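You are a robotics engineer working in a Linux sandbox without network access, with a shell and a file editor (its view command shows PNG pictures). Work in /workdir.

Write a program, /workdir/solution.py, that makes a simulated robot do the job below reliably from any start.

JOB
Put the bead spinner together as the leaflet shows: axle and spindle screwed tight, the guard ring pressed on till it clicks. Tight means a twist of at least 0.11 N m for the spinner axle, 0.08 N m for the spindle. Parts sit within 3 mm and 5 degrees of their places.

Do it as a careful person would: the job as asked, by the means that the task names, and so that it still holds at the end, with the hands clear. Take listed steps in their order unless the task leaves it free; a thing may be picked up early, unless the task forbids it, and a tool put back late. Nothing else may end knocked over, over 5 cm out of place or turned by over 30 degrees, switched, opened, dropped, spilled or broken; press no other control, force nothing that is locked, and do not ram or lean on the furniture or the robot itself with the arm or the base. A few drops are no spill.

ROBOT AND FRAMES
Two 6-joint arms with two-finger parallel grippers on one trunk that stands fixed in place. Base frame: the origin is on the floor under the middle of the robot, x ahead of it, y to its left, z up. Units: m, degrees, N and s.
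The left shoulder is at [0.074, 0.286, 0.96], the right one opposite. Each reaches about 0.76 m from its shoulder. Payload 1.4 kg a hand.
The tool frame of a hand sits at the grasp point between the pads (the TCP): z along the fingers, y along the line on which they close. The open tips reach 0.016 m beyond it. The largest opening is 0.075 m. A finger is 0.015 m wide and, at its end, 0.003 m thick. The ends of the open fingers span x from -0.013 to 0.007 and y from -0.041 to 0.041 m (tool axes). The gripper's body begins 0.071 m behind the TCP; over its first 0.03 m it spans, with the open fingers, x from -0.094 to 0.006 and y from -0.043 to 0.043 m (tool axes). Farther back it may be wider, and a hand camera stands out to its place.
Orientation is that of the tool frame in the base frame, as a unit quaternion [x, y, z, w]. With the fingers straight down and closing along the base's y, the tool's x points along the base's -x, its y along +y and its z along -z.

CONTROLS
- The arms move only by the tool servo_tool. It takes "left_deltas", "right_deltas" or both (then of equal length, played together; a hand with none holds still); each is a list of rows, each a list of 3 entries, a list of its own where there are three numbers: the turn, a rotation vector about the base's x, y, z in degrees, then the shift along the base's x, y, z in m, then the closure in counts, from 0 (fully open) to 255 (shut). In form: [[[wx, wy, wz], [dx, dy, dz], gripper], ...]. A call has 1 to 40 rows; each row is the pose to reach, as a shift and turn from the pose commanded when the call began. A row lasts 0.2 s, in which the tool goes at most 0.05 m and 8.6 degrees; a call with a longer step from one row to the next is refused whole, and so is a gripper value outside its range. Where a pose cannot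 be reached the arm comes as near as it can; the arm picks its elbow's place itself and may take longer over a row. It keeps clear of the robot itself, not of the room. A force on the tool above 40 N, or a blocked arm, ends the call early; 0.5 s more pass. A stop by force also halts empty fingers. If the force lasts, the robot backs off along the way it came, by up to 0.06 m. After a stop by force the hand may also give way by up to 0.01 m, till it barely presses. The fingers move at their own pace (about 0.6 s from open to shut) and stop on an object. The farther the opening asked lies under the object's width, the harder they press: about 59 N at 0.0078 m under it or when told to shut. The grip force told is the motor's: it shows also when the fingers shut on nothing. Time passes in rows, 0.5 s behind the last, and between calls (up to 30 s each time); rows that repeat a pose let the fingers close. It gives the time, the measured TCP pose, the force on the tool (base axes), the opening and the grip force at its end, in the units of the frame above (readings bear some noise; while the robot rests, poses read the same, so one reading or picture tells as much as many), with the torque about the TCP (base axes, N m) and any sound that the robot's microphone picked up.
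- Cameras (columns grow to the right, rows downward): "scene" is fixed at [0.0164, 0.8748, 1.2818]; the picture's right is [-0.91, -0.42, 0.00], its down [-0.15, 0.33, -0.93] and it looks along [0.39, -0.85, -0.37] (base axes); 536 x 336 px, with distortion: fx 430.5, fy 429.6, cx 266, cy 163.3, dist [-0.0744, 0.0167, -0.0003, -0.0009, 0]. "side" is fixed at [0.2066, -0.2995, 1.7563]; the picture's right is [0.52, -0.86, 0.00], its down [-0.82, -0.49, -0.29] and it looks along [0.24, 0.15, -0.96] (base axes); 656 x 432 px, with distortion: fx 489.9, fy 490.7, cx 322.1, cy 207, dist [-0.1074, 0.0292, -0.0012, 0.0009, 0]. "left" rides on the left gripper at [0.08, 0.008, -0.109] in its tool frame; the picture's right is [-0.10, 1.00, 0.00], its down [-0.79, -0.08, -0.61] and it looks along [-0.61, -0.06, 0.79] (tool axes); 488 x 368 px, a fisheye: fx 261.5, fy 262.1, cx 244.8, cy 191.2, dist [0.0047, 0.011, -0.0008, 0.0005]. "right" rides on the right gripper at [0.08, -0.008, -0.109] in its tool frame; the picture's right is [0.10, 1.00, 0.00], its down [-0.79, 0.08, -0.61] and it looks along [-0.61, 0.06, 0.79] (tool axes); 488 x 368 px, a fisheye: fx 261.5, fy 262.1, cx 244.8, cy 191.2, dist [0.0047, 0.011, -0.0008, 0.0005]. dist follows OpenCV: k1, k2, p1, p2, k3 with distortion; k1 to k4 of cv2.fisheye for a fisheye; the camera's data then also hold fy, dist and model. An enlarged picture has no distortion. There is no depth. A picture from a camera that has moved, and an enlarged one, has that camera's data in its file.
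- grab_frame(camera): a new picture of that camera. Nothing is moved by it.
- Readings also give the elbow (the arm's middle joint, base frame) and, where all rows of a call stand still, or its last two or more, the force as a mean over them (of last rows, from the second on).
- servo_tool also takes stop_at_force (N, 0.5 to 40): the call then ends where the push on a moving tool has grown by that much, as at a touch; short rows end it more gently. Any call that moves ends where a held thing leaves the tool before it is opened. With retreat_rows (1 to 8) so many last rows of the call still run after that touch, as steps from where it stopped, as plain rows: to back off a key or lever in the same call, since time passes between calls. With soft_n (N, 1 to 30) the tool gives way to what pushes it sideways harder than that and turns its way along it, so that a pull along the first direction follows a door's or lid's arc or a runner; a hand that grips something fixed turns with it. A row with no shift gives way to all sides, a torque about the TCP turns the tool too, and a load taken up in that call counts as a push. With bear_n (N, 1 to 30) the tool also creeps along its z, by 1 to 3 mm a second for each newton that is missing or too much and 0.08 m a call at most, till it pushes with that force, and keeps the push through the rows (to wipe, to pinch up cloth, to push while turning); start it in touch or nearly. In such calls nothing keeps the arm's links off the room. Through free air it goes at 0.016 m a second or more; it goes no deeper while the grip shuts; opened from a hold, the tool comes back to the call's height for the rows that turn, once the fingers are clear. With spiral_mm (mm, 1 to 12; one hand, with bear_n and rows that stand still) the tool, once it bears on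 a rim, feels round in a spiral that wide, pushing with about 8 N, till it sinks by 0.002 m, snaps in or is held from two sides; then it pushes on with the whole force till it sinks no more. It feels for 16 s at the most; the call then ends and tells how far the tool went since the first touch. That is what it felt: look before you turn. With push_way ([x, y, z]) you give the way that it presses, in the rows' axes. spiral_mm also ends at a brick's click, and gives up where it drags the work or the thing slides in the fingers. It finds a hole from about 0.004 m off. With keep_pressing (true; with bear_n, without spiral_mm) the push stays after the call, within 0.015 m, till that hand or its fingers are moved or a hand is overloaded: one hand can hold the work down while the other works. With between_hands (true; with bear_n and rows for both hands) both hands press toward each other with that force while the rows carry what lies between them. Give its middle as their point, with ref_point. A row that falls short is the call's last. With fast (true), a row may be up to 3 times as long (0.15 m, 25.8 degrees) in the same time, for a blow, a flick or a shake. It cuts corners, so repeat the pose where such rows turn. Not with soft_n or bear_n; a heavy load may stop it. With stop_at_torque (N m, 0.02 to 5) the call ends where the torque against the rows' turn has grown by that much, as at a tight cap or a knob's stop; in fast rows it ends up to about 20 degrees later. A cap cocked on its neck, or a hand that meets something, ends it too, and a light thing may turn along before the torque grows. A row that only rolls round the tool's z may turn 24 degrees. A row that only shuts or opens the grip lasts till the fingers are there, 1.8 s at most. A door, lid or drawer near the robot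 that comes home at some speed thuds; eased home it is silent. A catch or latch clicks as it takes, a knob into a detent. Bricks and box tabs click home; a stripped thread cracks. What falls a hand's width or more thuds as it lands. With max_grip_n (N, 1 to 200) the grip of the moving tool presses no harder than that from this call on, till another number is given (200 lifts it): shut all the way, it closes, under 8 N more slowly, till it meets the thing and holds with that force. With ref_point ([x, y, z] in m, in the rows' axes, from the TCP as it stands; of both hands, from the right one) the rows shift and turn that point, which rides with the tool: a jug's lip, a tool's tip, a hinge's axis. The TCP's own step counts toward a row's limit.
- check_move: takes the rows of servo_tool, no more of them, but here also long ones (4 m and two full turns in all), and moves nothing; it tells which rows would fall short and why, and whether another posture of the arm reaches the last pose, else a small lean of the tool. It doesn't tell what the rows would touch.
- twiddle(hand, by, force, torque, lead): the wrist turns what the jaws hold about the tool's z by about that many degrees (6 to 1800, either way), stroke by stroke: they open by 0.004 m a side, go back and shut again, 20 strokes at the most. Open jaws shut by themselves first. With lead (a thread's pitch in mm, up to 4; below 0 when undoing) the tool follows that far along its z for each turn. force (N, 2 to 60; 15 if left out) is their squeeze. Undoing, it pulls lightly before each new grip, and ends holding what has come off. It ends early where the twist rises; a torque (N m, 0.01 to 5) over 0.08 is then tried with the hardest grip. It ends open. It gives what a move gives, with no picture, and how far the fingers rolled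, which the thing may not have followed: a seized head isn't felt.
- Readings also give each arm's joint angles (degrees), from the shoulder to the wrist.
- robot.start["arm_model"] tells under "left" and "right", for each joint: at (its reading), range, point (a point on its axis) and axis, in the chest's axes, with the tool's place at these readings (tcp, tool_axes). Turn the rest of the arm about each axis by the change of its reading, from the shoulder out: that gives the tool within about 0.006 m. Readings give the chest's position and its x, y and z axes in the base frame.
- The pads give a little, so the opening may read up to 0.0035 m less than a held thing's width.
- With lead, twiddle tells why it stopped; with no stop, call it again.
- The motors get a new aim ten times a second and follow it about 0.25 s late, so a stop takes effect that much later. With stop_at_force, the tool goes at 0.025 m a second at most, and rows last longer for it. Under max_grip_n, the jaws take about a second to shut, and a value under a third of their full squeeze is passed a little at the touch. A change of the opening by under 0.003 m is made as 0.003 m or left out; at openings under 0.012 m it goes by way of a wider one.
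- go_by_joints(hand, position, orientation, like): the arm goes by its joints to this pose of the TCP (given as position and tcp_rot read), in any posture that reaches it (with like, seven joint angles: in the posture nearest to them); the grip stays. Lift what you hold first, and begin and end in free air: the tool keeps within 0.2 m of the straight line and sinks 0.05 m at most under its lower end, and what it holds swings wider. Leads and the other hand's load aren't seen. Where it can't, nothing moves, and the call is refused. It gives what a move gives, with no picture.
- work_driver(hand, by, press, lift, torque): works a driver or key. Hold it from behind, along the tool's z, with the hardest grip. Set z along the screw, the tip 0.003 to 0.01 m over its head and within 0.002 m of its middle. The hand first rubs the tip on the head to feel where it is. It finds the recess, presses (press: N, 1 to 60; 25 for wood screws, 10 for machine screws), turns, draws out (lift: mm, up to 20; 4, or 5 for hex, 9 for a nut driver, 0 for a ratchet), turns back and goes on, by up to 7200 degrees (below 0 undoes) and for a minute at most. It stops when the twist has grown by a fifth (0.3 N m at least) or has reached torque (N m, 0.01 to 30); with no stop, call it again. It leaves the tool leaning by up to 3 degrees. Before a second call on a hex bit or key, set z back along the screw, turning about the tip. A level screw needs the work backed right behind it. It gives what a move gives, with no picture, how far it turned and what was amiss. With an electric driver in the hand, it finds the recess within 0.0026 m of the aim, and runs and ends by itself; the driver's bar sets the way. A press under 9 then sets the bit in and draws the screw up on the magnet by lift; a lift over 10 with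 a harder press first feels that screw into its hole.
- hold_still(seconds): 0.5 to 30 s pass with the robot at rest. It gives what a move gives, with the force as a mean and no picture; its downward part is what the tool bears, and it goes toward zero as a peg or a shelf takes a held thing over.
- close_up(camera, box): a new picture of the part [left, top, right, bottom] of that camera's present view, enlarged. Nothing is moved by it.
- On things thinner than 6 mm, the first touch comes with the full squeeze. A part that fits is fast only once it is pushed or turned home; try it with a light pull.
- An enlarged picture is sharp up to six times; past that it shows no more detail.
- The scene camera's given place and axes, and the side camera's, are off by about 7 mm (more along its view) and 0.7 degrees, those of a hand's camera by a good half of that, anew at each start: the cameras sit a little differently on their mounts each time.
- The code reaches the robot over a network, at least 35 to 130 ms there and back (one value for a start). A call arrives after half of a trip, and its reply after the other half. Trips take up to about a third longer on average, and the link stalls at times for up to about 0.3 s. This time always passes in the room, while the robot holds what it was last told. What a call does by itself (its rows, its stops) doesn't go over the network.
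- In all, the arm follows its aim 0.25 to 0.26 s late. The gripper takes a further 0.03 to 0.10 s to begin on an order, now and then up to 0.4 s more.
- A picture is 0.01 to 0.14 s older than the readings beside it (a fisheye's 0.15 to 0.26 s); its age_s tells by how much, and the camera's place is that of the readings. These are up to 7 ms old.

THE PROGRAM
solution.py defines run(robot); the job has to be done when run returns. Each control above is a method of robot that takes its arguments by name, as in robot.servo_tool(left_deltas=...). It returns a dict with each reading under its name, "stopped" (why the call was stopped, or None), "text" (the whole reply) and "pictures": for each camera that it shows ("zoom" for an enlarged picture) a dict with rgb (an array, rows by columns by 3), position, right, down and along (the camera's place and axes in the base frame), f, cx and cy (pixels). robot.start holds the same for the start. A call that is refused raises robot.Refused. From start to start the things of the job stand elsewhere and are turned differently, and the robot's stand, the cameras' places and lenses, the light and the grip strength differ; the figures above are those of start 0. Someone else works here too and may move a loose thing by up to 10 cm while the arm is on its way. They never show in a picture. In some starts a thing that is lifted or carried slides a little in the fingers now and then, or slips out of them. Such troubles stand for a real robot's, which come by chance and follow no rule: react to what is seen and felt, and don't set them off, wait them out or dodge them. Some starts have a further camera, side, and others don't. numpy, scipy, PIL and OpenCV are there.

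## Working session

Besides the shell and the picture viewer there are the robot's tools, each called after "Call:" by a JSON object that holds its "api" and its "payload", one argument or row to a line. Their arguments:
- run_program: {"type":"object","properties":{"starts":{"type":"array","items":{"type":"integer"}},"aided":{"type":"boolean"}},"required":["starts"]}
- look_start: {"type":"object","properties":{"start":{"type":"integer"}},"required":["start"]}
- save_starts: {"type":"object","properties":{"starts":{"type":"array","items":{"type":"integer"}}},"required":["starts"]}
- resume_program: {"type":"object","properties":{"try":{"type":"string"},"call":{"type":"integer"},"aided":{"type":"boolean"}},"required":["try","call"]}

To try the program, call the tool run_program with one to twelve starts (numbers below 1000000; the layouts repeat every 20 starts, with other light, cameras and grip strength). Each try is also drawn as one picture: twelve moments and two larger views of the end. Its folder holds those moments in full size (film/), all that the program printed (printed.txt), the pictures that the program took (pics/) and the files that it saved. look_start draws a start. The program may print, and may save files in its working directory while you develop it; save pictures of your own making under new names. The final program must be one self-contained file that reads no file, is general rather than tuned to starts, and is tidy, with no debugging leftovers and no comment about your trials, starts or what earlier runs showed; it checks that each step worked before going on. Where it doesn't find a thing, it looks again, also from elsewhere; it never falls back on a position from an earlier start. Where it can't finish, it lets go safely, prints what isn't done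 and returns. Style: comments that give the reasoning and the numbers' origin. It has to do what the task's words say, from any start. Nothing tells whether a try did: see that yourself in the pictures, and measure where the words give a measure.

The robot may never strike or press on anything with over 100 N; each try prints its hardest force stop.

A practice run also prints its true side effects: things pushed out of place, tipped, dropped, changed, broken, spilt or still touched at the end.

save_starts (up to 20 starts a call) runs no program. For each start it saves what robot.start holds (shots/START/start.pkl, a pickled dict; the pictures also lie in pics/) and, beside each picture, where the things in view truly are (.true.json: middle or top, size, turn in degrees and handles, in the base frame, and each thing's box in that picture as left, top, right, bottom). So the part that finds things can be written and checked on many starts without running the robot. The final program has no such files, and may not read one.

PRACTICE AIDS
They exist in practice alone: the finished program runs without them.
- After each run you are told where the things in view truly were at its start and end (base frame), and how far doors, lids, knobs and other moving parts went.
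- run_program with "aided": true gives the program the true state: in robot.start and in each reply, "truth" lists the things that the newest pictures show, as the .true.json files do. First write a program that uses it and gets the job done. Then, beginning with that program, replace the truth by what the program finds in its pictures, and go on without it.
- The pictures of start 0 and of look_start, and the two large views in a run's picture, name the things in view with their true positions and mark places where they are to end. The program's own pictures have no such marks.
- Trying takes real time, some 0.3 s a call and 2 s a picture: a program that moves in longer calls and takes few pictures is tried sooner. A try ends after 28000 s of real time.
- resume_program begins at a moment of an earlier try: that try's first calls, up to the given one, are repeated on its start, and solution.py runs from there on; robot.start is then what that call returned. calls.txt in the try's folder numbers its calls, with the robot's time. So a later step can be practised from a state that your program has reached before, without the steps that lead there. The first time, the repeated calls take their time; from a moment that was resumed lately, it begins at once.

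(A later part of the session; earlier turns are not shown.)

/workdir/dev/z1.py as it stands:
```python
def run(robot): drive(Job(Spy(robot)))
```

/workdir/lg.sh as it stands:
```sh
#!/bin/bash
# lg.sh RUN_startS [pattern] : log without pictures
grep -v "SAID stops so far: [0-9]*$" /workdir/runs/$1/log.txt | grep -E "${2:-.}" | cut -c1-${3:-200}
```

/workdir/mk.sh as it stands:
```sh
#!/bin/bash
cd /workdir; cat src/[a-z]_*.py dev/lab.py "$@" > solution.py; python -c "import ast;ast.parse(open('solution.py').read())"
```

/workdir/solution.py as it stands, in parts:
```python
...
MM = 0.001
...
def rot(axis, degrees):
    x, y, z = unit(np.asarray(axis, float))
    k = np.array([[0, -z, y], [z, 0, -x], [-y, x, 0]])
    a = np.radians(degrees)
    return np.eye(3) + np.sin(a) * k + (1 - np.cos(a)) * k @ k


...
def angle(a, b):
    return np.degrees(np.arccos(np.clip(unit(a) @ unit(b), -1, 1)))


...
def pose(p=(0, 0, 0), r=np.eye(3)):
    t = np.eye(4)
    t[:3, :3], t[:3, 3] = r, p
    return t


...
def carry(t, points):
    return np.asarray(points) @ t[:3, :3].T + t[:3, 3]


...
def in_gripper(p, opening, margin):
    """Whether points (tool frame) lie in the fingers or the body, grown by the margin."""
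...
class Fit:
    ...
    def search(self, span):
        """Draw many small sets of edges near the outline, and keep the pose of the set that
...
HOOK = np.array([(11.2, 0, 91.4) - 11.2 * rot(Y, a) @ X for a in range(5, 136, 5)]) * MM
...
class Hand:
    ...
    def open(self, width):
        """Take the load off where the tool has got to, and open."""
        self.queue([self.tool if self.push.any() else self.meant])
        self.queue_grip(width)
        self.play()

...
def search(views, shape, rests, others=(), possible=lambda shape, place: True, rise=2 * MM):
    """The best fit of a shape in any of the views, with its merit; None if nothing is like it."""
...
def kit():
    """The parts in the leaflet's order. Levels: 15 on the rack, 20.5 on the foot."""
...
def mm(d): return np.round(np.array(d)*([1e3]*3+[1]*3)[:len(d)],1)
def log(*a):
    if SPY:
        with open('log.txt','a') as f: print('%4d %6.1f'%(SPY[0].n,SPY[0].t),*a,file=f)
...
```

```bash
cd /workdir; ./lg.sh 055_start114 . 230 | tail -42
```

```text
  61   96.2 AT axle right hd 0 lean 35 room 68 miss [-0.2  0.1  0.1]
  62   98.2 shut right 0.0065
  63  100.5 follow 8 trav [-0.09 -4.25 -2.48  6.78 -0.1  -0.1 ] miss [-0.1  -0.25 -0.02 -0.77 -0.06 -0.18] sag [-0.05 -0.27 -0.16 -0.4   0.04  0.1 ] slack [-0.04 -0.38 -0.08  0.18] [3.6 0.6 3.3]
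  64  100.5   o010 r AXLE 0.71/156 s0.9 [ 1.5  0.8 -0.2  0.5 -0.9 -0. ]
  65  103.1 follow 6 trav [  6.76   5.82 -10.49   3.68 -11.17 -17.32] miss [-0.01  0.01 -0.1  -0.01 -0.17  0.1 ] sag [-0.05 -0.26 -0.22 -0.41 -0.07  0.16] slack [ 0.1   0.38 -0.08  0.18] [0.4 0.7 0.5]
  66  103.1   o011 r sight 0.93/215 s1.7 [-1.3  1.3  0.1 -0.2 -0.2  0. ]
  67  103.1   o012 r AXLE 0.76/157 s0.2 [ 0.  -0.  -0.1 -0.1 -0.1  0. ]
  68  104.5 follow 1 trav [ 0.56 -0.08 -0.16 -0.11  0.13 -0.67] miss [ 0.12 -0.1   0.25 -0.2   0.03 -0.38] sag [ 0.02 -0.32 -0.07 -0.53 -0.05 -0.07] slack [ 0.1   0.05 -0.08 -0.  ] [-0.7  0.4 -0.2]
  69  104.5   o013 r FOOT 0.89/106 s2.0 [ 0.5  0.9 -0.1 -0.   0.9  0.3]
  70  104.5   o014 r AXLE 0.73/158 s0.3 [-0.2 -0.2  0.1 -0.3  0.2  0. ]
  71  106.0 follow 2 trav [-0.03  2.31  1.88 -4.48 -0.12  0.13] miss [ 0.03 -0.03  0.13  0.16 -0.09 -0.02] sag [ 0.04 -0.34  0.01 -0.44 -0.1  -0.09] slack [ 0.06  0.38  0.08 -0.18] [-1.4 -0.2 -0.8]
  72  107.2 follow 1 trav [-0.    0.04  0.03  0.1  -0.    0.03] miss [-0.15 -0.03 -0.41  0.24 -0.2   0.07] sag [-0.05 -0.36 -0.23 -0.29 -0.22 -0.04] slack [ 0.06  0.38  0.08 -0.  ] [1.7 0.2 2.1]
  73  108.2 follow 1 trav [-0.01  0.    0.    0.   -0.   -0.  ] miss [-0.04 -0.05 -0.02 -0.44  0.02 -0.03] sag [-0.07 -0.38 -0.25 -0.57 -0.21 -0.06] slack [ 0.05  0.38  0.08 -0.  ] [1.9 0.5 1.3]
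  74  109.1 follow 1 trav [-0. -0.  0.  0. -0.  0.] miss [-0.04 -0.04 -0.03 -0.1  -0.07  0.  ] sag [-0.1  -0.41 -0.27 -0.63 -0.25 -0.05] slack [0.05 0.38 0.08 0.  ] [0.7 0.2 0.7]
  75  109.1   o015 r FOOT 0.97/112 s1.4 [ 1.1  0.2  0.5  0.2 -0.2 -0.2]
  76  110.3 follow 1 trav [-0.05  0.74 -0.01 -0.72 -0.03 -0.04] miss [ 0.06  0.28  0.08 -0.21  0.19  0.2 ] sag [-0.06 -0.24 -0.22 -0.76 -0.13  0.06] slack [ 0.01  0.38  0.07 -0.18] [-0.4 -0.  -2.4]
  77  111.3 follow 1 trav [-0.01  0.   -0.    0.   -0.    0.04] miss [ 0.04  0.17 -0.04  0.16  0.26  0.2 ] sag [-0.04 -0.14 -0.25 -0.66  0.02  0.18] slack [ 0.    0.38  0.07 -0.17] [-0.6 -0.6 -1.5]
  78  112.2 follow 1 trav [-0.  0.  0.  0.  0.  0.] miss [-0.1   0.06 -0.11  0.43  0.04 -0.25] sag [-0.1  -0.1  -0.31 -0.39  0.05  0.03] slack [ 0.    0.38  0.07 -0.17] [-0.5 -1.6 -0.7]
  79  113.2 follow 1 trav [-0.    0.   -0.    0.   -0.    0.06] miss [ 0.07 -0.08  0.   -0.02  0.14 -0.08] sag [-0.05 -0.15 -0.31 -0.4   0.13 -0.02] slack [ 0.    0.38  0.07 -0.17] [0.2 0.2 0.7]
  80  114.8 press 1.5 short [-0.9  0.8  2.3]
  81  116.6 follow 4 trav [-0.01 -0.99 -0.56  1.56 -0.    0.  ] miss [-0.02 -0.27  0.03 -0.21 -0.28 -0.05] sag [-0.07 -0.31 -0.29 -0.53 -0.03 -0.05] slack [-0.01 -0.38 -0.08  0.18] [0.9 1.1 2.4]
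  82  116.6   o016 r AXLE 0.77/157 s1.0 [-0.3  0.4  0.5 -0.2  0.2  0. ]
  83  117.8 follow 1 trav [-0.09 -0.44  0.17  0.01 -0.25 -0.04] miss [ 0.06 -0.04  0.12 -0.06 -0.    0.09] sag [-0.03 -0.33 -0.22 -0.56 -0.04  0.  ] slack [-0.05 -0.38  0.03  0.18] [-0.6  0.3 -0.2]
  84  117.8   o017 r FOOT 0.99/114 s1.4 [ 0.6 -1.2  0.2  0.  -0.  -0. ]
  85  118.9 follow 1 trav [-0.19  0.85 -0.12 -0.73 -0.11 -0.14] miss [-0.11  0.32 -0.17  0.78 -0.06  0.03] sag [-0.1  -0.14 -0.33  0.06 -0.07  0.02] slack [-0.09  0.38 -0.03 -0.18] [-2.1 -2.  -3.1]
  86  119.9 follow 1 trav [-0.  0.  0.  0. -0.  0.] miss [-0.02 -0.08  0.03  0.14  0.07  0.03] sag [-0.11 -0.19 -0.31  0.14 -0.03  0.04] slack [-0.09  0.38 -0.03 -0.17] [-0.3 -0.6  0.2]
  87  121.0 follow 1 trav [ 0.  0.  0.  0. -0.  0.] miss [-0.02 -0.08  0.04  0.14  0.07  0.03] sag [-0.12 -0.23 -0.29  0.22  0.01  0.05] slack [-0.09  0.38 -0.03 -0.17] [-0.3 -0.6  0.2]
  88  122.0 follow 1 trav [-0.  0. -0.  0. -0. -0.] miss [ 0.03 -0.06  0.    0.15  0.1   0.07] sag [-0.1  -0.27 -0.28  0.31  0.07  0.1 ] slack [-0.09  0.38 -0.03 -0.17] [-0.4 -0.2  0.2]
  89  123.6 press 1.5 short [-1.5 -0.7 -1. ]
  91  127.4 follow 7 trav [-0.04 -5.54 -4.91 10.52 -0.12  0.12] miss [ 0.03  0.38 -0.4   0.23 -0.04  0.04] sag [-0.08 -0.04 -0.52  0.45  0.04  0.12] slack [-0.02 -0.38 -0.08  0.18] [ 0.4  0.7 -1.3]
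  92  127.4   o018 r sight 0.86/143 s0.4 [-0.  -0.   0.  -0.1 -0.  -0.1]
  93  127.4   o019 r AXLE 0.69/193 s1.0 [ 0.5  0.7 -0.5  0.1  0.7 -0. ]
  93  127.4 CONFIRMED axle T:r axle [0.514, -0.068] y177 t0 z0.756 T:r foot [0.513, -0.091] y-93 t0 z0.74
  95  134.1 follow 12 trav [ -1.52  19.94 -39.02  44.1  -17.33 -63.05] miss [ 0.13  0.22 -0.01 -0.17  0.04 -0.19] sag [-0.    0.09 -0.53  0.35  0.07  0.01] slack [-0.1   0.38 -0.08  0.18] [ 0.   1.1 -1.8]
  96  134.1   o020 r sight 1.00/115 s0.8 [ 0.2  0.4  0.  -0.1  0.2  0.2]
  97  135.5 follow 1 trav [-0.02  0.12 -0.18  0.36 -0.3   0.04] miss [ 0.03 -0.31  0.57 -0.69 -0.14 -0.12] sag [ 0.02 -0.09 -0.11 -0.18 -0.01 -0.07] slack [-0.1   0.38 -0.08  0.18] [0.6 1.  0.2]
  98  135.5   o021 r AXLE 0.65/212 s0.6 [-0.6  0.8 -0.1 -0.2  0.3  0. ]
  99  137.0 follow 3 trav [ 0.11  1.17  5.86 -7.08  0.03  0.12] miss [-0.06  0.13  0.19 -0.06 -0.03  0.01] sag [-0.02 -0.02 -0.   -0.22 -0.04 -0.06] slack [ 0.    0.38  0.08 -0.18] [-0.7 -0.8 -1.9]
 100  137.0   o022 r AXLE 0.66/212 s1.9 [-1.6  0.2 -1.4  0.   0.5 -0. ]
 101  139.1 follow 5 trav [ 0.09  0.94  3.18 -4.21  0.01  0.1 ] miss [-0.04  0.09  0.01  0.19 -0.    0.01] sag [-0.04  0.04  0.01 -0.1  -0.04 -0.06] slack [ 0.05  0.38  0.08 -0.18] [-0.9 -0.8 -0.9]
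 102  140.1 follow 1 trav [ 0.  0.  0. -0.  0.  0.] miss [-0.01  0.06 -0.35  0.31  0.07  0.16] sag [-0.05  0.08 -0.2   0.08  0.01  0.04] slack [ 0.05  0.38  0.08 -0.18] [ 0.3 -0.1  0.9]
 102  140.1 AT axle right hd 89 lean 20 room 33 miss [ 0.3 -0.1  0.9]
```

```bash
cd /workdir; python - <<'EOF'
import glob,re
rows=[]
for d in sorted(glob.glob('runs/04[3-9]_*')+glob.glob('runs/05[12]_*')):
    try: L=open(d+'/log.txt').read().split('\n')
    except: continue
    hook=None
    for i,l in enumerate(L):
        m=re.search(r'HOOK ([-\d.]+)',l)
        if m: hook=float(m.group(1))
        m=re.search(r'MOVE (\w+) lean (\d+) \((\d+), (\w+)',l)
        if m:
            nxt=[x for x in L[i+1:i+12] if ' shut ' in x or ' AT ' in x or 'NEEDLE' in x]
            sh=[x for x in nxt if ' shut ' in x]
            rel=(hook-10*int(m.group(3))+180)%360-180
            rows.append((int(m.group(2)),abs(round(rel)),m.group(1),m.group(4),sh[0].split()[-1] if sh else None,d[5:]))
for r in sorted(rows):
    if r[0]>=45: print(r)
print([r[:2] for r in sorted(rows) if r[0]<45])
EOF
./mk.sh dev/z1.py; python - <<'EOF'
exec(open('/workdir/solution.py').read())
n=kit()[-1]
for held in n.grips:
    for slip in (0,3,6):
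        print(round(angle(held[:3,2],-Z)),slip,''.join('.#'[int(any(in_gripper(carry(held@pose(s*MM*X,rot(Z,a)),HOOK),n.width,1.5*MM).any() for s in(-slip,slip)))] for a in range(0,181,5)))
    print(mm(carry(held,HOOK[[0,12,18,26]])).tolist())
EOF
```

```text
(45, 17, 'right', 'True', '0.0106', '047_start1')
(45, 18, 'right', 'True', '0.0109', '047_start2')
(45, 22, 'right', 'True', '0.0109', '047_start2')
(45, 25, 'right', 'False', '0.0108', '047_start3')
(45, 169, 'right', 'False', '0.011', '047_start6')
(45, 169, 'right', 'False', '0.011', '051_start15')
(45, 170, 'right', 'False', '0.0108', '052_start128')
(45, 170, 'right', 'False', '0.011', '052_start120')
(45, 171, 'right', 'False', '0.0108', '052_start137')
(45, 172, 'right', 'False', '0.0108', '051_start9')
(45, 172, 'right', 'False', '0.011', '046_start17')
(45, 173, 'right', 'True', '0.0109', '047_start12')
(45, 176, 'right', 'False', '0.0109', '052_start119')
(55, 37, 'right', 'True', '0.0106', '049_start5')
(55, 38, 'right', 'True', '0.0109', '047_start12')
(55, 41, 'right', 'True', '0.0109', '047_start1')
(55, 57, 'right', 'True', '0.0108', '047_start3')
(55, 62, 'right', 'True', '0.0107', '051_start15')
(55, 63, 'right', 'True', '0.0109', '047_start2')
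(55, 65, 'right', 'True', '0.0109', '047_start2')
(55, 66, 'right', 'True', '0.0109', '049_start11')
(55, 66, 'right', 'True', '0.0109', '049_start11')
(55, 66, 'right', 'True', '0.011', '051_start13')
(55, 70, 'right', 'True', '0.0108', '051_start15')
(55, 82, 'right', 'True', '0.0106', '051_start13')
(55, 84, 'right', 'True', '0.0111', '051_start18')
(55, 87, 'right', 'True', '0.0109', '047_start1')
(55, 88, 'right', 'True', '0.0108', '051_start9')
(55, 89, 'right', 'True', '0.0106', '052_start120')
(55, 89, 'right', 'True', '0.0108', '047_start6')
(55, 89, 'right', 'True', '0.0108', '051_start18')
(55, 89, 'right', 'True', '0.0108', '052_start128')
(55, 90, 'right', 'True', '0.0108', '052_start137')
(55, 91, 'right', 'True', '0.0108', '046_start17')
(55, 91, 'right', 'True', '0.0108', '052_start114')
(55, 94, 'right', 'True', '0.0109', '047_start1')
(55, 98, 'left', 'True', '0.0136', '052_start127')
(57, 25, 'right', 'True', '0.0109', '047_start1')
(57, 26, 'right', 'True', '0.0108', '052_start114')
(57, 41, 'right', 'True', '0.0109', '051_start16')
(57, 43, 'right', 'True', '0.0108', '052_start114')
(57, 44, 'right', 'True', '0.0109', '051_start16')
(57, 82, 'right', 'True', '0.0109', '052_start119')
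(57, 100, 'right', 'True', '0.0112', '049_start4')
(57, 104, 'right', 'True', '0.0112', '047_start12')
(57, 166, 'right', 'True', '0.0112', '047_start12')
(57, 170, 'right', 'False', '0.011', '046_start17')
[(15, 12), (15, 171), (15, 175), (15, 175), (15, 175), (30, 167), (30, 170), (30, 170), (30, 173), (30, 176)]
15 0 ...###############################...
15 3 ...###############################...
15 6 ...###############################...Traceback (most recent call last):
  File "<stdin>", line 6, in <module>
  File "<string>", line 2040, in mm
ValueError: operands could not be broadcast together with shapes (4,3) (4,) 
```

```bash
cd /workdir && ls && wc -l src/* && cat mk.sh && cat ed.py && ls runs | tail -20
```

```text
dev
ed.py
lg.sh
mk.sh
mont.py
ov.sh
pics
runs
shots
show.py
sm.py
solution.py
src
src_old1
src_old2
src_old3
src_old4
st_bowl.pkl
st_bowlhover.pkl
st_collar.pkl
st_holding.pkl
st_hover.pkl
st_hover22.pkl
st_hover29.pkl
st_hover45.pkl
st_in.pkl
st_on22.pkl
st_on29.pkl
st_on45.pkl
st_open.pkl
st_pinched.pkl
st_prepress.pkl
st_pressed.pkl
st_ring.pkl
st_seated.pkl
st_sgrip.pkl
st_shover.pkl
st_speck0.pkl
st_stack.pkl
st_t0.pkl
st_t1.pkl
st_t2.pkl
start0
tr.py
v
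   172 src/a_geometry.py
   375 src/b_vision.py
    50 src/c_parts.py
   312 src/d_hands.py
   156 src/e_finding.py
   178 src/f_bench.py
   443 src/g_handling.py
   334 src/h_job.py
  2020 total
#!/bin/bash
cd /workdir; cat src/[a-z]_*.py dev/lab.py "$@" > solution.py; python -c "import ast;ast.parse(open('solution.py').read())"
import sys
def sub(path,*pairs):
    s=open('/workdir/src/'+path).read()
    for a,b in zip(pairs[::2],pairs[1::2]):
        assert s.count(a)==1,(path,s.count(a),a[:70])
        s=s.replace(a,b)
    open('/workdir/src/'+path,'w').write(s)
def between(path,a,b,new):
    s=open('/workdir/src/'+path).read();assert s.count(a)==1,(s.count(a),a);i=s.index(a);j=s.index(b,i+1) if b else len(s)
    open('/workdir/src/'+path,'w').write(s[:i]+new+s[j:])
050_start105
050_start106
050_start107
050_start108
050_start8
051_start13
051_start14
051_start15
051_start16
051_start18
051_start9
052_start114
052_start119
052_start120
052_start127
052_start128
052_start137
053_start120
054_start114
055_start114
```

```bash
cd /workdir && cat src/a_geometry.py src/d_hands.py
```

```text
import functools
import itertools

import cv2
import numpy as np
from scipy.ndimage import distance_transform_edt
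from scipy.spatial import cKDTree
from scipy.spatial.transform import Rotation

MM = 0.001
TABLE = 0.74                      # height of the table top
X, Y, Z = np.eye(3)


class Trouble(Exception):
    """A step could not be done or did not pass its check."""


# ---------------------------------------------------------------- poses

def unit(v):
    return v / (np.linalg.norm(v, axis=-1, keepdims=True) + 1e-12)


def ramp(x, low, high):
    return np.clip((x - low) / (high - low), 0, 1)


def wrap(degrees):
    return (degrees + 180) % 360 - 180


def rot(axis, degrees):
    x, y, z = unit(np.asarray(axis, float))
    k = np.array([[0, -z, y], [z, 0, -x], [-y, x, 0]])
    a = np.radians(degrees)
    return np.eye(3) + np.sin(a) * k + (1 - np.cos(a)) * k @ k


def rot_by(vector):
    """The turn of a rotation vector in degrees."""
    return rot(vector, np.linalg.norm(vector))


def turn_of(r):
    """The rotation vector, in degrees, of a turn."""
    return Rotation.from_matrix(r).as_rotvec(degrees=True)


def swing(a, b):
    """The least turn that takes direction a to direction b."""
    axis = np.cross(a, b)
    return rot(axis + 1e-9 * X, np.degrees(np.arctan2(np.linalg.norm(axis), np.dot(a, b))))


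def angle(a, b):
    return np.degrees(np.arccos(np.clip(unit(a) @ unit(b), -1, 1)))


def bearing_of(v):
    return np.degrees(np.arctan2(v[1], v[0]))


def pose(p=(0, 0, 0), r=np.eye(3)):
    t = np.eye(4)
    t[:3, :3], t[:3, 3] = r, p
    return t


def inv(t):
    return pose(-t[:3, :3].T @ t[:3, 3], t[:3, :3].T)


def carry(t, points):
    return np.asarray(points) @ t[:3, :3].T + t[:3, 3]


def shifted(t, by):
    return pose(t[:3, 3] + by, t[:3, :3])


def raised(t, height):
    return shifted(t, height * Z)


def turned(t, r, about):
    return pose(about + r @ (t[:3, 3] - about), r @ t[:3, :3])


def difference(a, b):
    """Shift (m) and turn (degrees) from pose a to pose b."""
    return np.r_[b[:3, 3] - a[:3, 3], turn_of(b[:3, :3] @ a[:3, :3].T)]


def moved(t, d):
    return pose(t[:3, 3] + d[:3], rot_by(d[3:]) @ t[:3, :3])


def leaning(heading, lean):
    """Tool axes with the closing line level. The fingers lean from straight down toward the
    heading; the camera is behind them and gets lower as the lean grows."""
    return rot(Z, heading) @ rot(Y, -lean) @ np.diag([-1.0, 1.0, -1.0])


# ---------------------------------------------------------------- the arms

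# Link lengths and joint ranges as robot.start["arm_model"] gives them, without its fixed joint.
ARM_BASE = {"left": np.array([0.06, 0.3, 0.96]), "right": np.array([0.06, -0.3, 0.96])}
ARM_SIGN = {"left": -1, "right": 1}
SHOULDER, UPPER_ARM, FOREARM, WRIST_LINK = 0.02, 0.264, np.array([0.245, 0, 0.06]), 0.074
WRIST_TO_TCP = np.array([0.044, 0, 0.1663])
# The elbow's own range begins at 2; near there the arm is straight and cannot be steered.
JOINT_RANGE = np.array([[-148, 173], [-88, 118], [20, 175], [-88, 88], [2, 178], [-118, 118]])


def joints_for(side, t):
    """Joint angles for a tool pose, or None where it is beyond the arm's length."""
    s, r = ARM_SIGN[side], t[:3, :3]
    wrist = t[:3, 3] - r @ WRIST_TO_TCP - ARM_BASE[side]
    yaw = bearing_of(wrist)
    r = rot(Z, -yaw) @ r
    across = np.degrees(np.arcsin(np.clip(r[1, 2], -1, 1)))
    pitch = np.arctan2(-r[0, 2], -r[2, 2])
    roll = bearing_of((rot(Y, np.degrees(pitch)) @ rot(X, across) @ leaning(0, 0)).T @ r[:, 0])
    out = np.hypot(*wrist[:2]) - SHOULDER + WRIST_LINK * np.sin(pitch)
    up = wrist[2] + WRIST_LINK * np.cos(pitch)
    span, fore = np.hypot(out, up), np.linalg.norm(FOREARM)
    if not 0.1 < span < UPPER_ARM + fore:
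        return None
    shoulder = np.degrees(np.arctan2(out, up) - np.arccos(
        (UPPER_ARM ** 2 + span ** 2 - fore ** 2) / (2 * UPPER_ARM * span)))
    elbow = np.degrees(np.arctan2(FOREARM[2], FOREARM[0]) + np.arccos(
        (span ** 2 - UPPER_ARM ** 2 - fore ** 2) / (2 * UPPER_ARM * fore)))
    return np.array([s * yaw, shoulder, elbow, np.degrees(pitch) + 180 - shoulder - elbow,
                     90 - s * across, s * roll])


def chain(side, q):
    """The tool pose at these joint angles, and the places of elbow and the two wrist joints."""
    s = ARM_SIGN[side]
    yaw, pitch = rot(Z, s * q[0]), rot(Y, q[1] + q[2] + q[3] - 180)
    links = np.cumsum([SHOULDER * X + rot(Y, q[1]) @ (UPPER_ARM * Z),
                       rot(Y, q[1] + q[2] - 90) @ FOREARM, pitch @ (-WRIST_LINK * Z)], axis=0)
    links = links @ yaw.T + ARM_BASE[side]
    r = yaw @ pitch @ rot(X, s * (90 - q[4])) @ leaning(0, 0) @ rot(Z, s * q[5])
    return pose(links[2] + r @ WRIST_TO_TCP, r), links


def joint_room(side, t):
    """Degrees left to the nearest joint limit at a tool pose; below 0 it is out of reach."""
    q = joints_for(side, t)
    return -90.0 if q is None else min((q - JOINT_RANGE[:, 0]).min(), (JOINT_RANGE[:, 1] - q).min())


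# The finger plate in the tool frame: one edge is straight along z, the other sweeps back
# toward the gripper's body. Its back thickens from the thin end to the root.
TIP, FINGER_EDGE = 0.016, 0.007
FINGER_Z = np.array([-0.062, -0.048, -0.040, -0.022, TIP])
FINGER_SWEEP = np.array([-0.097, -0.097, -0.065, -0.040, -0.006])
FINGER_BACK = np.array([0.030, 0.024, 0.020, 0.011, 0.003])
WIDEST = 0.075
PAD = np.array([0, 0, 0.01])                  # where the pads mostly touch
CORNER = np.array([0.007, 0, 0.0153])         # the lowest point of leaning fingers


def in_gripper(p, opening, margin):
    """Whether points (tool frame) lie in the fingers or the body, grown by the margin."""
    x, y, z = p[..., 0], np.abs(p[..., 1]) - opening / 2, p[..., 2]
    finger = ((z < TIP + margin) & (x < FINGER_EDGE + margin) & (y > -margin)
              & (x > np.interp(z - margin, FINGER_Z, FINGER_SWEEP))
              & (y < np.interp(z, FINGER_Z, FINGER_BACK) + margin))
    return np.where(z > FINGER_Z[0], finger, (x < FINGER_EDGE + margin) & (y < 0.04))


# ---------------------------------------------------------------- knowing where the hands are

class Calibration:
    """A Kalman filter for what the joint readings lack, with the foot as its landmark.

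    Each arm has six lasting joint offsets and six that come from play and change as the joint
    moves. The last three entries are the foot's x, y and yaw."""

    # Spreads in degrees. The tool is read much better in place than in direction, so the offsets
    # that tip it come with others that keep it where it is.
    LASTING = np.array([0.6, 0.5, 0.5, 0.9, 1.4, 2.5])
    TIPPING = np.array([-0.4, 1.25, -1.05, 1.45, 0, 0])
    PLAY = np.array([0.25, 0.2, 0.2, 0.3, 0.5, 0.8])
    FIRST = {"left": 0, "right": 12}

    def __init__(self):
        self.state = np.zeros(27)
        self.cov = np.diag(np.r_[self.LASTING, self.PLAY, self.LASTING, self.PLAY, 1, 1, 90] ** 2)
        for i in self.FIRST.values():
            self.cov[i:i + 6, i:i + 6] += np.outer(self.TIPPING, self.TIPPING)

    @property
    def foot(self):
        return pose([*self.state[24:26], TABLE], rot(Z, self.state[26]))

    def error(self, side, play=1):
        i = self.FIRST[side]
        return self.state[i:i + 6] + play * self.state[i + 6:i + 12]

    def joints_moved(self, side, travel):
        i = np.arange(6) + self.FIRST[side] + 6
        keep = np.ones(27)
        keep[i] = np.exp(-travel / 3)
        self.state *= keep
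        self.cov *= np.outer(keep, keep)
        self.cov[i, i] += self.PLAY ** 2 * (1 - keep[i] ** 2)

    def foot_may_have_moved(self, shift, turn):
        self.cov[24:, 24:] += np.diag([shift, shift, turn]) ** 2

    def foot_is_near(self, place):
        self.state[24:] = *place[:2, 3], bearing_of(place[:3, 0])
        self.cov[24:], self.cov[:, 24:] = 0, 0
        self.foot_may_have_moved(0.01, 4)

    def slopes(self, hand, place):
        """How a thing's place, as this hand sees it, hangs on the hand's joint errors."""
        slope, back = np.zeros((6, 27)), inv(hand.tool) @ place
        for j, i in enumerate(self.FIRST[hand.side] + np.arange(6)):
            nudged = chain(hand.side, hand.joints + 0.01 * np.eye(6)[j])[0]
            slope[:, i] = slope[:, i + 6] = -100 * difference(place, nudged @ back)
        return slope

    def foot_slopes(self, hand):
        slope = self.slopes(hand, self.foot)
        slope[[0, 1, 5], [24, 25, 26]] = 1
        return slope

    def foot_spread(self, hand):
        """How far from its expected pose this hand may find the foot, generously."""
        slope = self.foot_slopes(hand)
        return 2 * slope @ self.cov @ slope.T + spread(1 * MM, 0.4)

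    def observe(self, hand, fit):
        """Take in a fit of the foot, and move the fit along with the hand's new estimate."""
        before, slope = hand.tool, self.foot_slopes(hand)
        noise = np.linalg.inv(fit.information + fit.prior) + spread(0.2 * MM, 0.2)
        gap = difference(self.foot, fit.pose)
        if gap @ np.linalg.solve(slope @ self.cov @ slope.T + noise, gap) > 40:
            self.foot_may_have_moved(np.linalg.norm(gap[:2]), abs(gap[5]))
        gain = self.cov @ slope.T @ np.linalg.inv(slope @ self.cov @ slope.T + noise)
        self.state += gain @ gap
        self.cov -= gain @ slope @ self.cov
        fit.view.tool = hand.tool
        fit.pose = hand.tool @ inv(before) @ fit.pose


def eased(steps):
    """Shares of a way, one a row, that begin and end slowly with at most 1 / steps in a row."""
    n = max(1, int(np.ceil(1.3 * steps)))
    s = np.arange(1, n + 1) / n
    return s - 0.3 * np.sin(2 * np.pi * s) / (2 * np.pi)


def straight(start, end, step=0.02, turn_step=5.0):
    d = difference(start, end)
    steps = max(np.linalg.norm(d[:3]) / step, np.linalg.norm(d[3:]) / turn_step)
    return [moved(start, s * d) for s in eased(steps)]


def arc(start, centre, degrees):
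    """Poses of a turn about the upright through a point."""
    return [turned(start, rot(Z, s * degrees), centre) for s in eased(abs(degrees) / 8)]


def sweep(side, corners):
    """Poses on a way through these joint angles. Joints that turn evenly stay in their ranges."""
    way = [corners[0]] * 2
    for a, b in zip(corners, corners[1:]):
        probe = [chain(side, q)[0] for q in np.linspace(a, b, 7)]
        d = 6 * np.array([difference(*pair) for pair in zip(probe, probe[1:])]).reshape(-1, 2, 3)
        rows = (np.linalg.norm(d, axis=2).max(0) / [0.04, 7.5]).max()
        way += list(np.linspace(a, b, int(np.ceil(rows)) + 1)[1:])
    way += [corners[-1]] * 2
    return [chain(side, np.mean(way[i:i + 3], axis=0))[0] for i in range(len(way) - 2)]


def overhead(side, t, level):
    """Joint angles over a pose at this height, drawn back and tipped as far as the arm needs."""
    up, back = raised(t, max(0.0, level - t[2, 3])), unit((ARM_BASE[side] - t[:3, 3]) * [1, 1, 0])
    for pull in np.arange(0, 0.3, 0.005):
        q = joints_for(side, shifted(up, pull * back))
        if q is not None and q[2] > JOINT_RANGE[2, 0]:
            return np.clip(q, *JOINT_RANGE.T)
    return joints_for(side, t)


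# N m for a radian between a joint and its aim, measured by pressing on the table.
STIFFNESS = np.array([70, 70, 65, 9, 5.5, 4.5])


def lead(side, q, force, at):
    """How far the joints' aims must be ahead for a point of the tool to push with this force."""
    if np.linalg.norm(force) < 1e-6:
        return 0.0
    point = [carry(chain(side, q + d)[0], at) for d in np.r_[np.zeros((1, 6)), 0.01 * np.eye(6)]]
    return np.degrees((point[1:] - point[0]) @ force / np.radians(0.01) / STIFFNESS)


class Hand:
    """One arm with its gripper and camera. All poses are true ones, as far as they are known."""

    # A moving joint trails its aim by so many degrees.
    FRICTION = np.array([0.1, 0.38, 0.08, 0.18, 0.2, 0.15])

    def __init__(self, robot, side, calibration):
        self.robot, self.side, self.calibration = robot, side, calibration
        self.read, self.reply = None, robot.start
        self.take(robot.start)
        picture = robot.start["pictures"][side]
        self.given_mount = self.mount = inv(chain(side, self.read)[0]) @ camera_pose(picture)
        self.tint = table_tint(picture["rgb"])
        self.mount_support = 0.0
        self.part, self.held = None, np.eye(4)         # what it carries, and its pose in the tool frame
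        self.held_support = None                       # how well that pose was last seen
        self.closure = round(255 * max(0.0, 1 - self.opening / WIDEST))
        # A joint's aim is the angle wanted, plus its sag, its friction and the load it is to bear.
        self.aim, self.wanted, self.rows = self.read, self.read, []
        self.sag, self.slack, self.push = np.zeros(6), np.zeros(6), np.zeros(3)
        self.find_mount(picture)

    # -- readings

    def take(self, reply):
        self.reply, self.opening = reply, reply[self.side + "_gripper_width"]
        self.note(pose(reply[self.side + "_position"],
                       Rotation.from_quat(reply[self.side + "_tcp_rot"]).as_matrix()))

    def note(self, read_pose):
        read = joints_for(self.side, read_pose)
        if self.read is not None:
            self.calibration.joints_moved(self.side, np.maximum(abs(read - self.read) - 0.1, 0))
        self.read = read

    @property
    def joints(self):
        return self.read + self.calibration.error(self.side)

    @property
    def tool(self):
        return chain(self.side, self.joints)[0]

    # -- the camera

    def find_mount(self, picture):
        """The fingers are in every picture; where they show tells how the camera really sits."""
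        view = View(picture, self.tint, np.eye(4), self.given_mount, None)
        for depth in (0, -5 * MM, 5 * MM):
            fit = Fit(view, Fingers(self.opening), pose(depth * unit(-view.mount[:3, 3])),
                      spread(4 * MM, 0.3))
            if fit.support > self.mount_support:
                self.mount, self.mount_support = inv(fit.pose) @ self.given_mount, fit.support

    def picture(self, at=None, radius=0.0):
        """The whole view, or an enlarged one of what lies within the radius of a point."""
        if at is None:
            picture = self.robot.grab_frame(camera=self.side)["pictures"][self.side]
        else:
            lens = self.robot.start["pictures"][self.side]
            size = np.array(lens["rgb"].shape[1::-1])
            p = carry(inv(self.tool @ self.mount), at)
            half = np.clip(lens["f"] * radius / np.linalg.norm(p), 40, 150)
            middle = np.clip(to_pixels(lens, p), half, size - half)
            corners = [int(v) for v in (*(middle - half), *(middle + half))]
            picture = self.robot.close_up(camera=self.side, box=corners)["pictures"]["zoom"]
        self.note(camera_pose(picture) @ inv(self.given_mount))
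        return View(picture, self.tint, self.tool, self.mount, self.opening)

    # -- moving

    def queue(self, path, push=np.zeros(3), at=np.zeros(3)):
        """Add a row for each pose, in which that point of the tool pushes with that force."""
        change = push - self.push
        rising = int(np.ceil(np.linalg.norm(change) / 3))            # 3 N in a row
        error = self.calibration.error(self.side)
        way = [joints_for(self.side, t) for t in path + path[-1:] * (rising - len(path))]
        if any(q is None for q in way):
            raise Trouble(f"the {self.side} arm cannot reach there")
        for i, q in enumerate(way):
            travel, self.wanted = q - error - self.wanted, q - error
            trail = np.sign(travel) * self.FRICTION
            self.slack = trail + (self.slack - trail) * np.exp(-abs(travel) / 0.15)
            if i < rising:
                self.push = self.push + change / rising
            self.rows.append((self.wanted + self.sag + self.slack + lead(self.side, q, self.push, at),
                              self.closure))

    def queue_grip(self, width):
        """Add a row that only opens or shuts; it lasts till the fingers are there. The gripper's
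        motor shakes the joints free, so their aims must first lose the share for friction."""
        aim, self.slack = (self.rows[-1][0] if self.rows else self.aim) - self.slack, np.zeros(6)
        self.rows.append((aim, self.closure))
        self.closure = round(255 * (1 - width / WIDEST))
        self.rows.append((aim, self.closure))

    def play(self, **options):
        """Send the rows, within the limits of a row and of a call, and a last one to come to rest."""
        rows, self.rows = self.rows + self.rows[-1:], []
        poses, closures = [chain(self.side, self.aim)[0]], [None]
        for aim, closure in rows:
            last = poses[-1]
            d = difference(last, chain(self.side, aim)[0])
            n = int(max(np.linalg.norm(d[:3]) / 0.048, np.linalg.norm(d[3:]) / 8.4)) + 1
            poses += [moved(last, d * (i + 1) / n) for i in range(n)]
            closures += [closure] * n
        for first in range(0, len(poses) - 1, 40):
            deltas = [self.row(poses[first], poses[i], closures[i])
                      for i in range(first + 1, min(first + 41, len(poses)))]
            self.take(self.robot.servo_tool(**{self.side + "_deltas": deltas}, **options))
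            if self.reply["stopped"] or "out of reach" in self.reply["text"]:
                self.wanted, self.aim, self.sag, self.push = self.read, self.read, np.zeros(6), np.zeros(3)
                self.closure = deltas[0][2]
                raise Trouble(self.reply["stopped"] or f"the {self.side} arm fell short")
        self.aim = rows[-1][0]
        if "leant on" in self.reply["text"]:
            raise Trouble(f"the {self.side} arm touches something")

    @staticmethod
    def row(start, end, closure):
        d = difference(start, end)
        return [d[3:].tolist(), d[:3].tolist(), closure]

    @property
    def meant(self):
        """The pose that the tool was last sent to."""
        return chain(self.side, self.wanted + self.calibration.error(self.side))[0]

    def follow(self, path):
        """Go through poses in free air; what the tool then misses its pose by is put down to sag.
        Part of a small miss is chance, and is not worth correcting."""
        self.queue(path)
        self.play()
        miss = self.wanted - self.read
        sag = self.sag + miss - 0.4 * np.clip(miss, -0.4, 0.4)
        # More than 2 degrees is no sag: after a stop, the robot's aim is not quite known.
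        self.sag = np.clip(sag, -2, 2)
        self.aim = self.aim - (sag - self.sag)

    def press(self, path, force, at, slant=0.0):
        """Go through poses while a point of the tool pushes down so hard, and by a share of that ahead."""
        self.queue(path, force * (slant * np.cross(path[-1][:3, 1], Z) - Z), at)
        self.play()

    def lower(self, target, force, at, slant=0.0):
        """Go down to a pose, and only there begin to push: in free air, a push moves the tool aside."""
        self.queue(straight(self.meant, target, 3 * MM))
        self.press([target], force, at, slant)

    def go(self, target, step=0.02):
        self.follow(straight(self.meant, target, step))

    def settle(self, target, within=1.0 * MM, step=0.02):
        """Go to a pose and correct what the readings show to be left."""
        for _ in range(4):
            self.go(target, step)
            if np.linalg.norm(difference(self.tool, target)[:3] * [1, 1, 0.5]) < within:
                break

    def open(self, width):
        """Take the load off where the tool has got to, and open."""
        self.queue([self.tool if self.push.any() else self.meant])
        self.queue_grip(width)
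        self.play()

    def shut(self, squeeze):
        self.queue_grip(0)
        self.play(max_grip_n=squeeze)

    @property
    def is_holding(self):
        return self.closure == 255 and self.opening > 1.8 * MM       # shut on nothing, it reads 1 mm

    def holds(self, width):
        """Whether something this wide is gripped. The pads give, so the opening reads less."""
        return self.is_holding and width - 4 * MM < self.opening < width + 2 * MM

    def twist(self, readings):
        """The torque against a clockwise turn, friction included, as a mean of several readings."""
        replies = [self.reply] + [self.robot.hold_still(seconds=0.5) for _ in range(readings - 1)]
        return np.mean([reply[self.side + "_wrist_torque"][2] for reply in replies])
```

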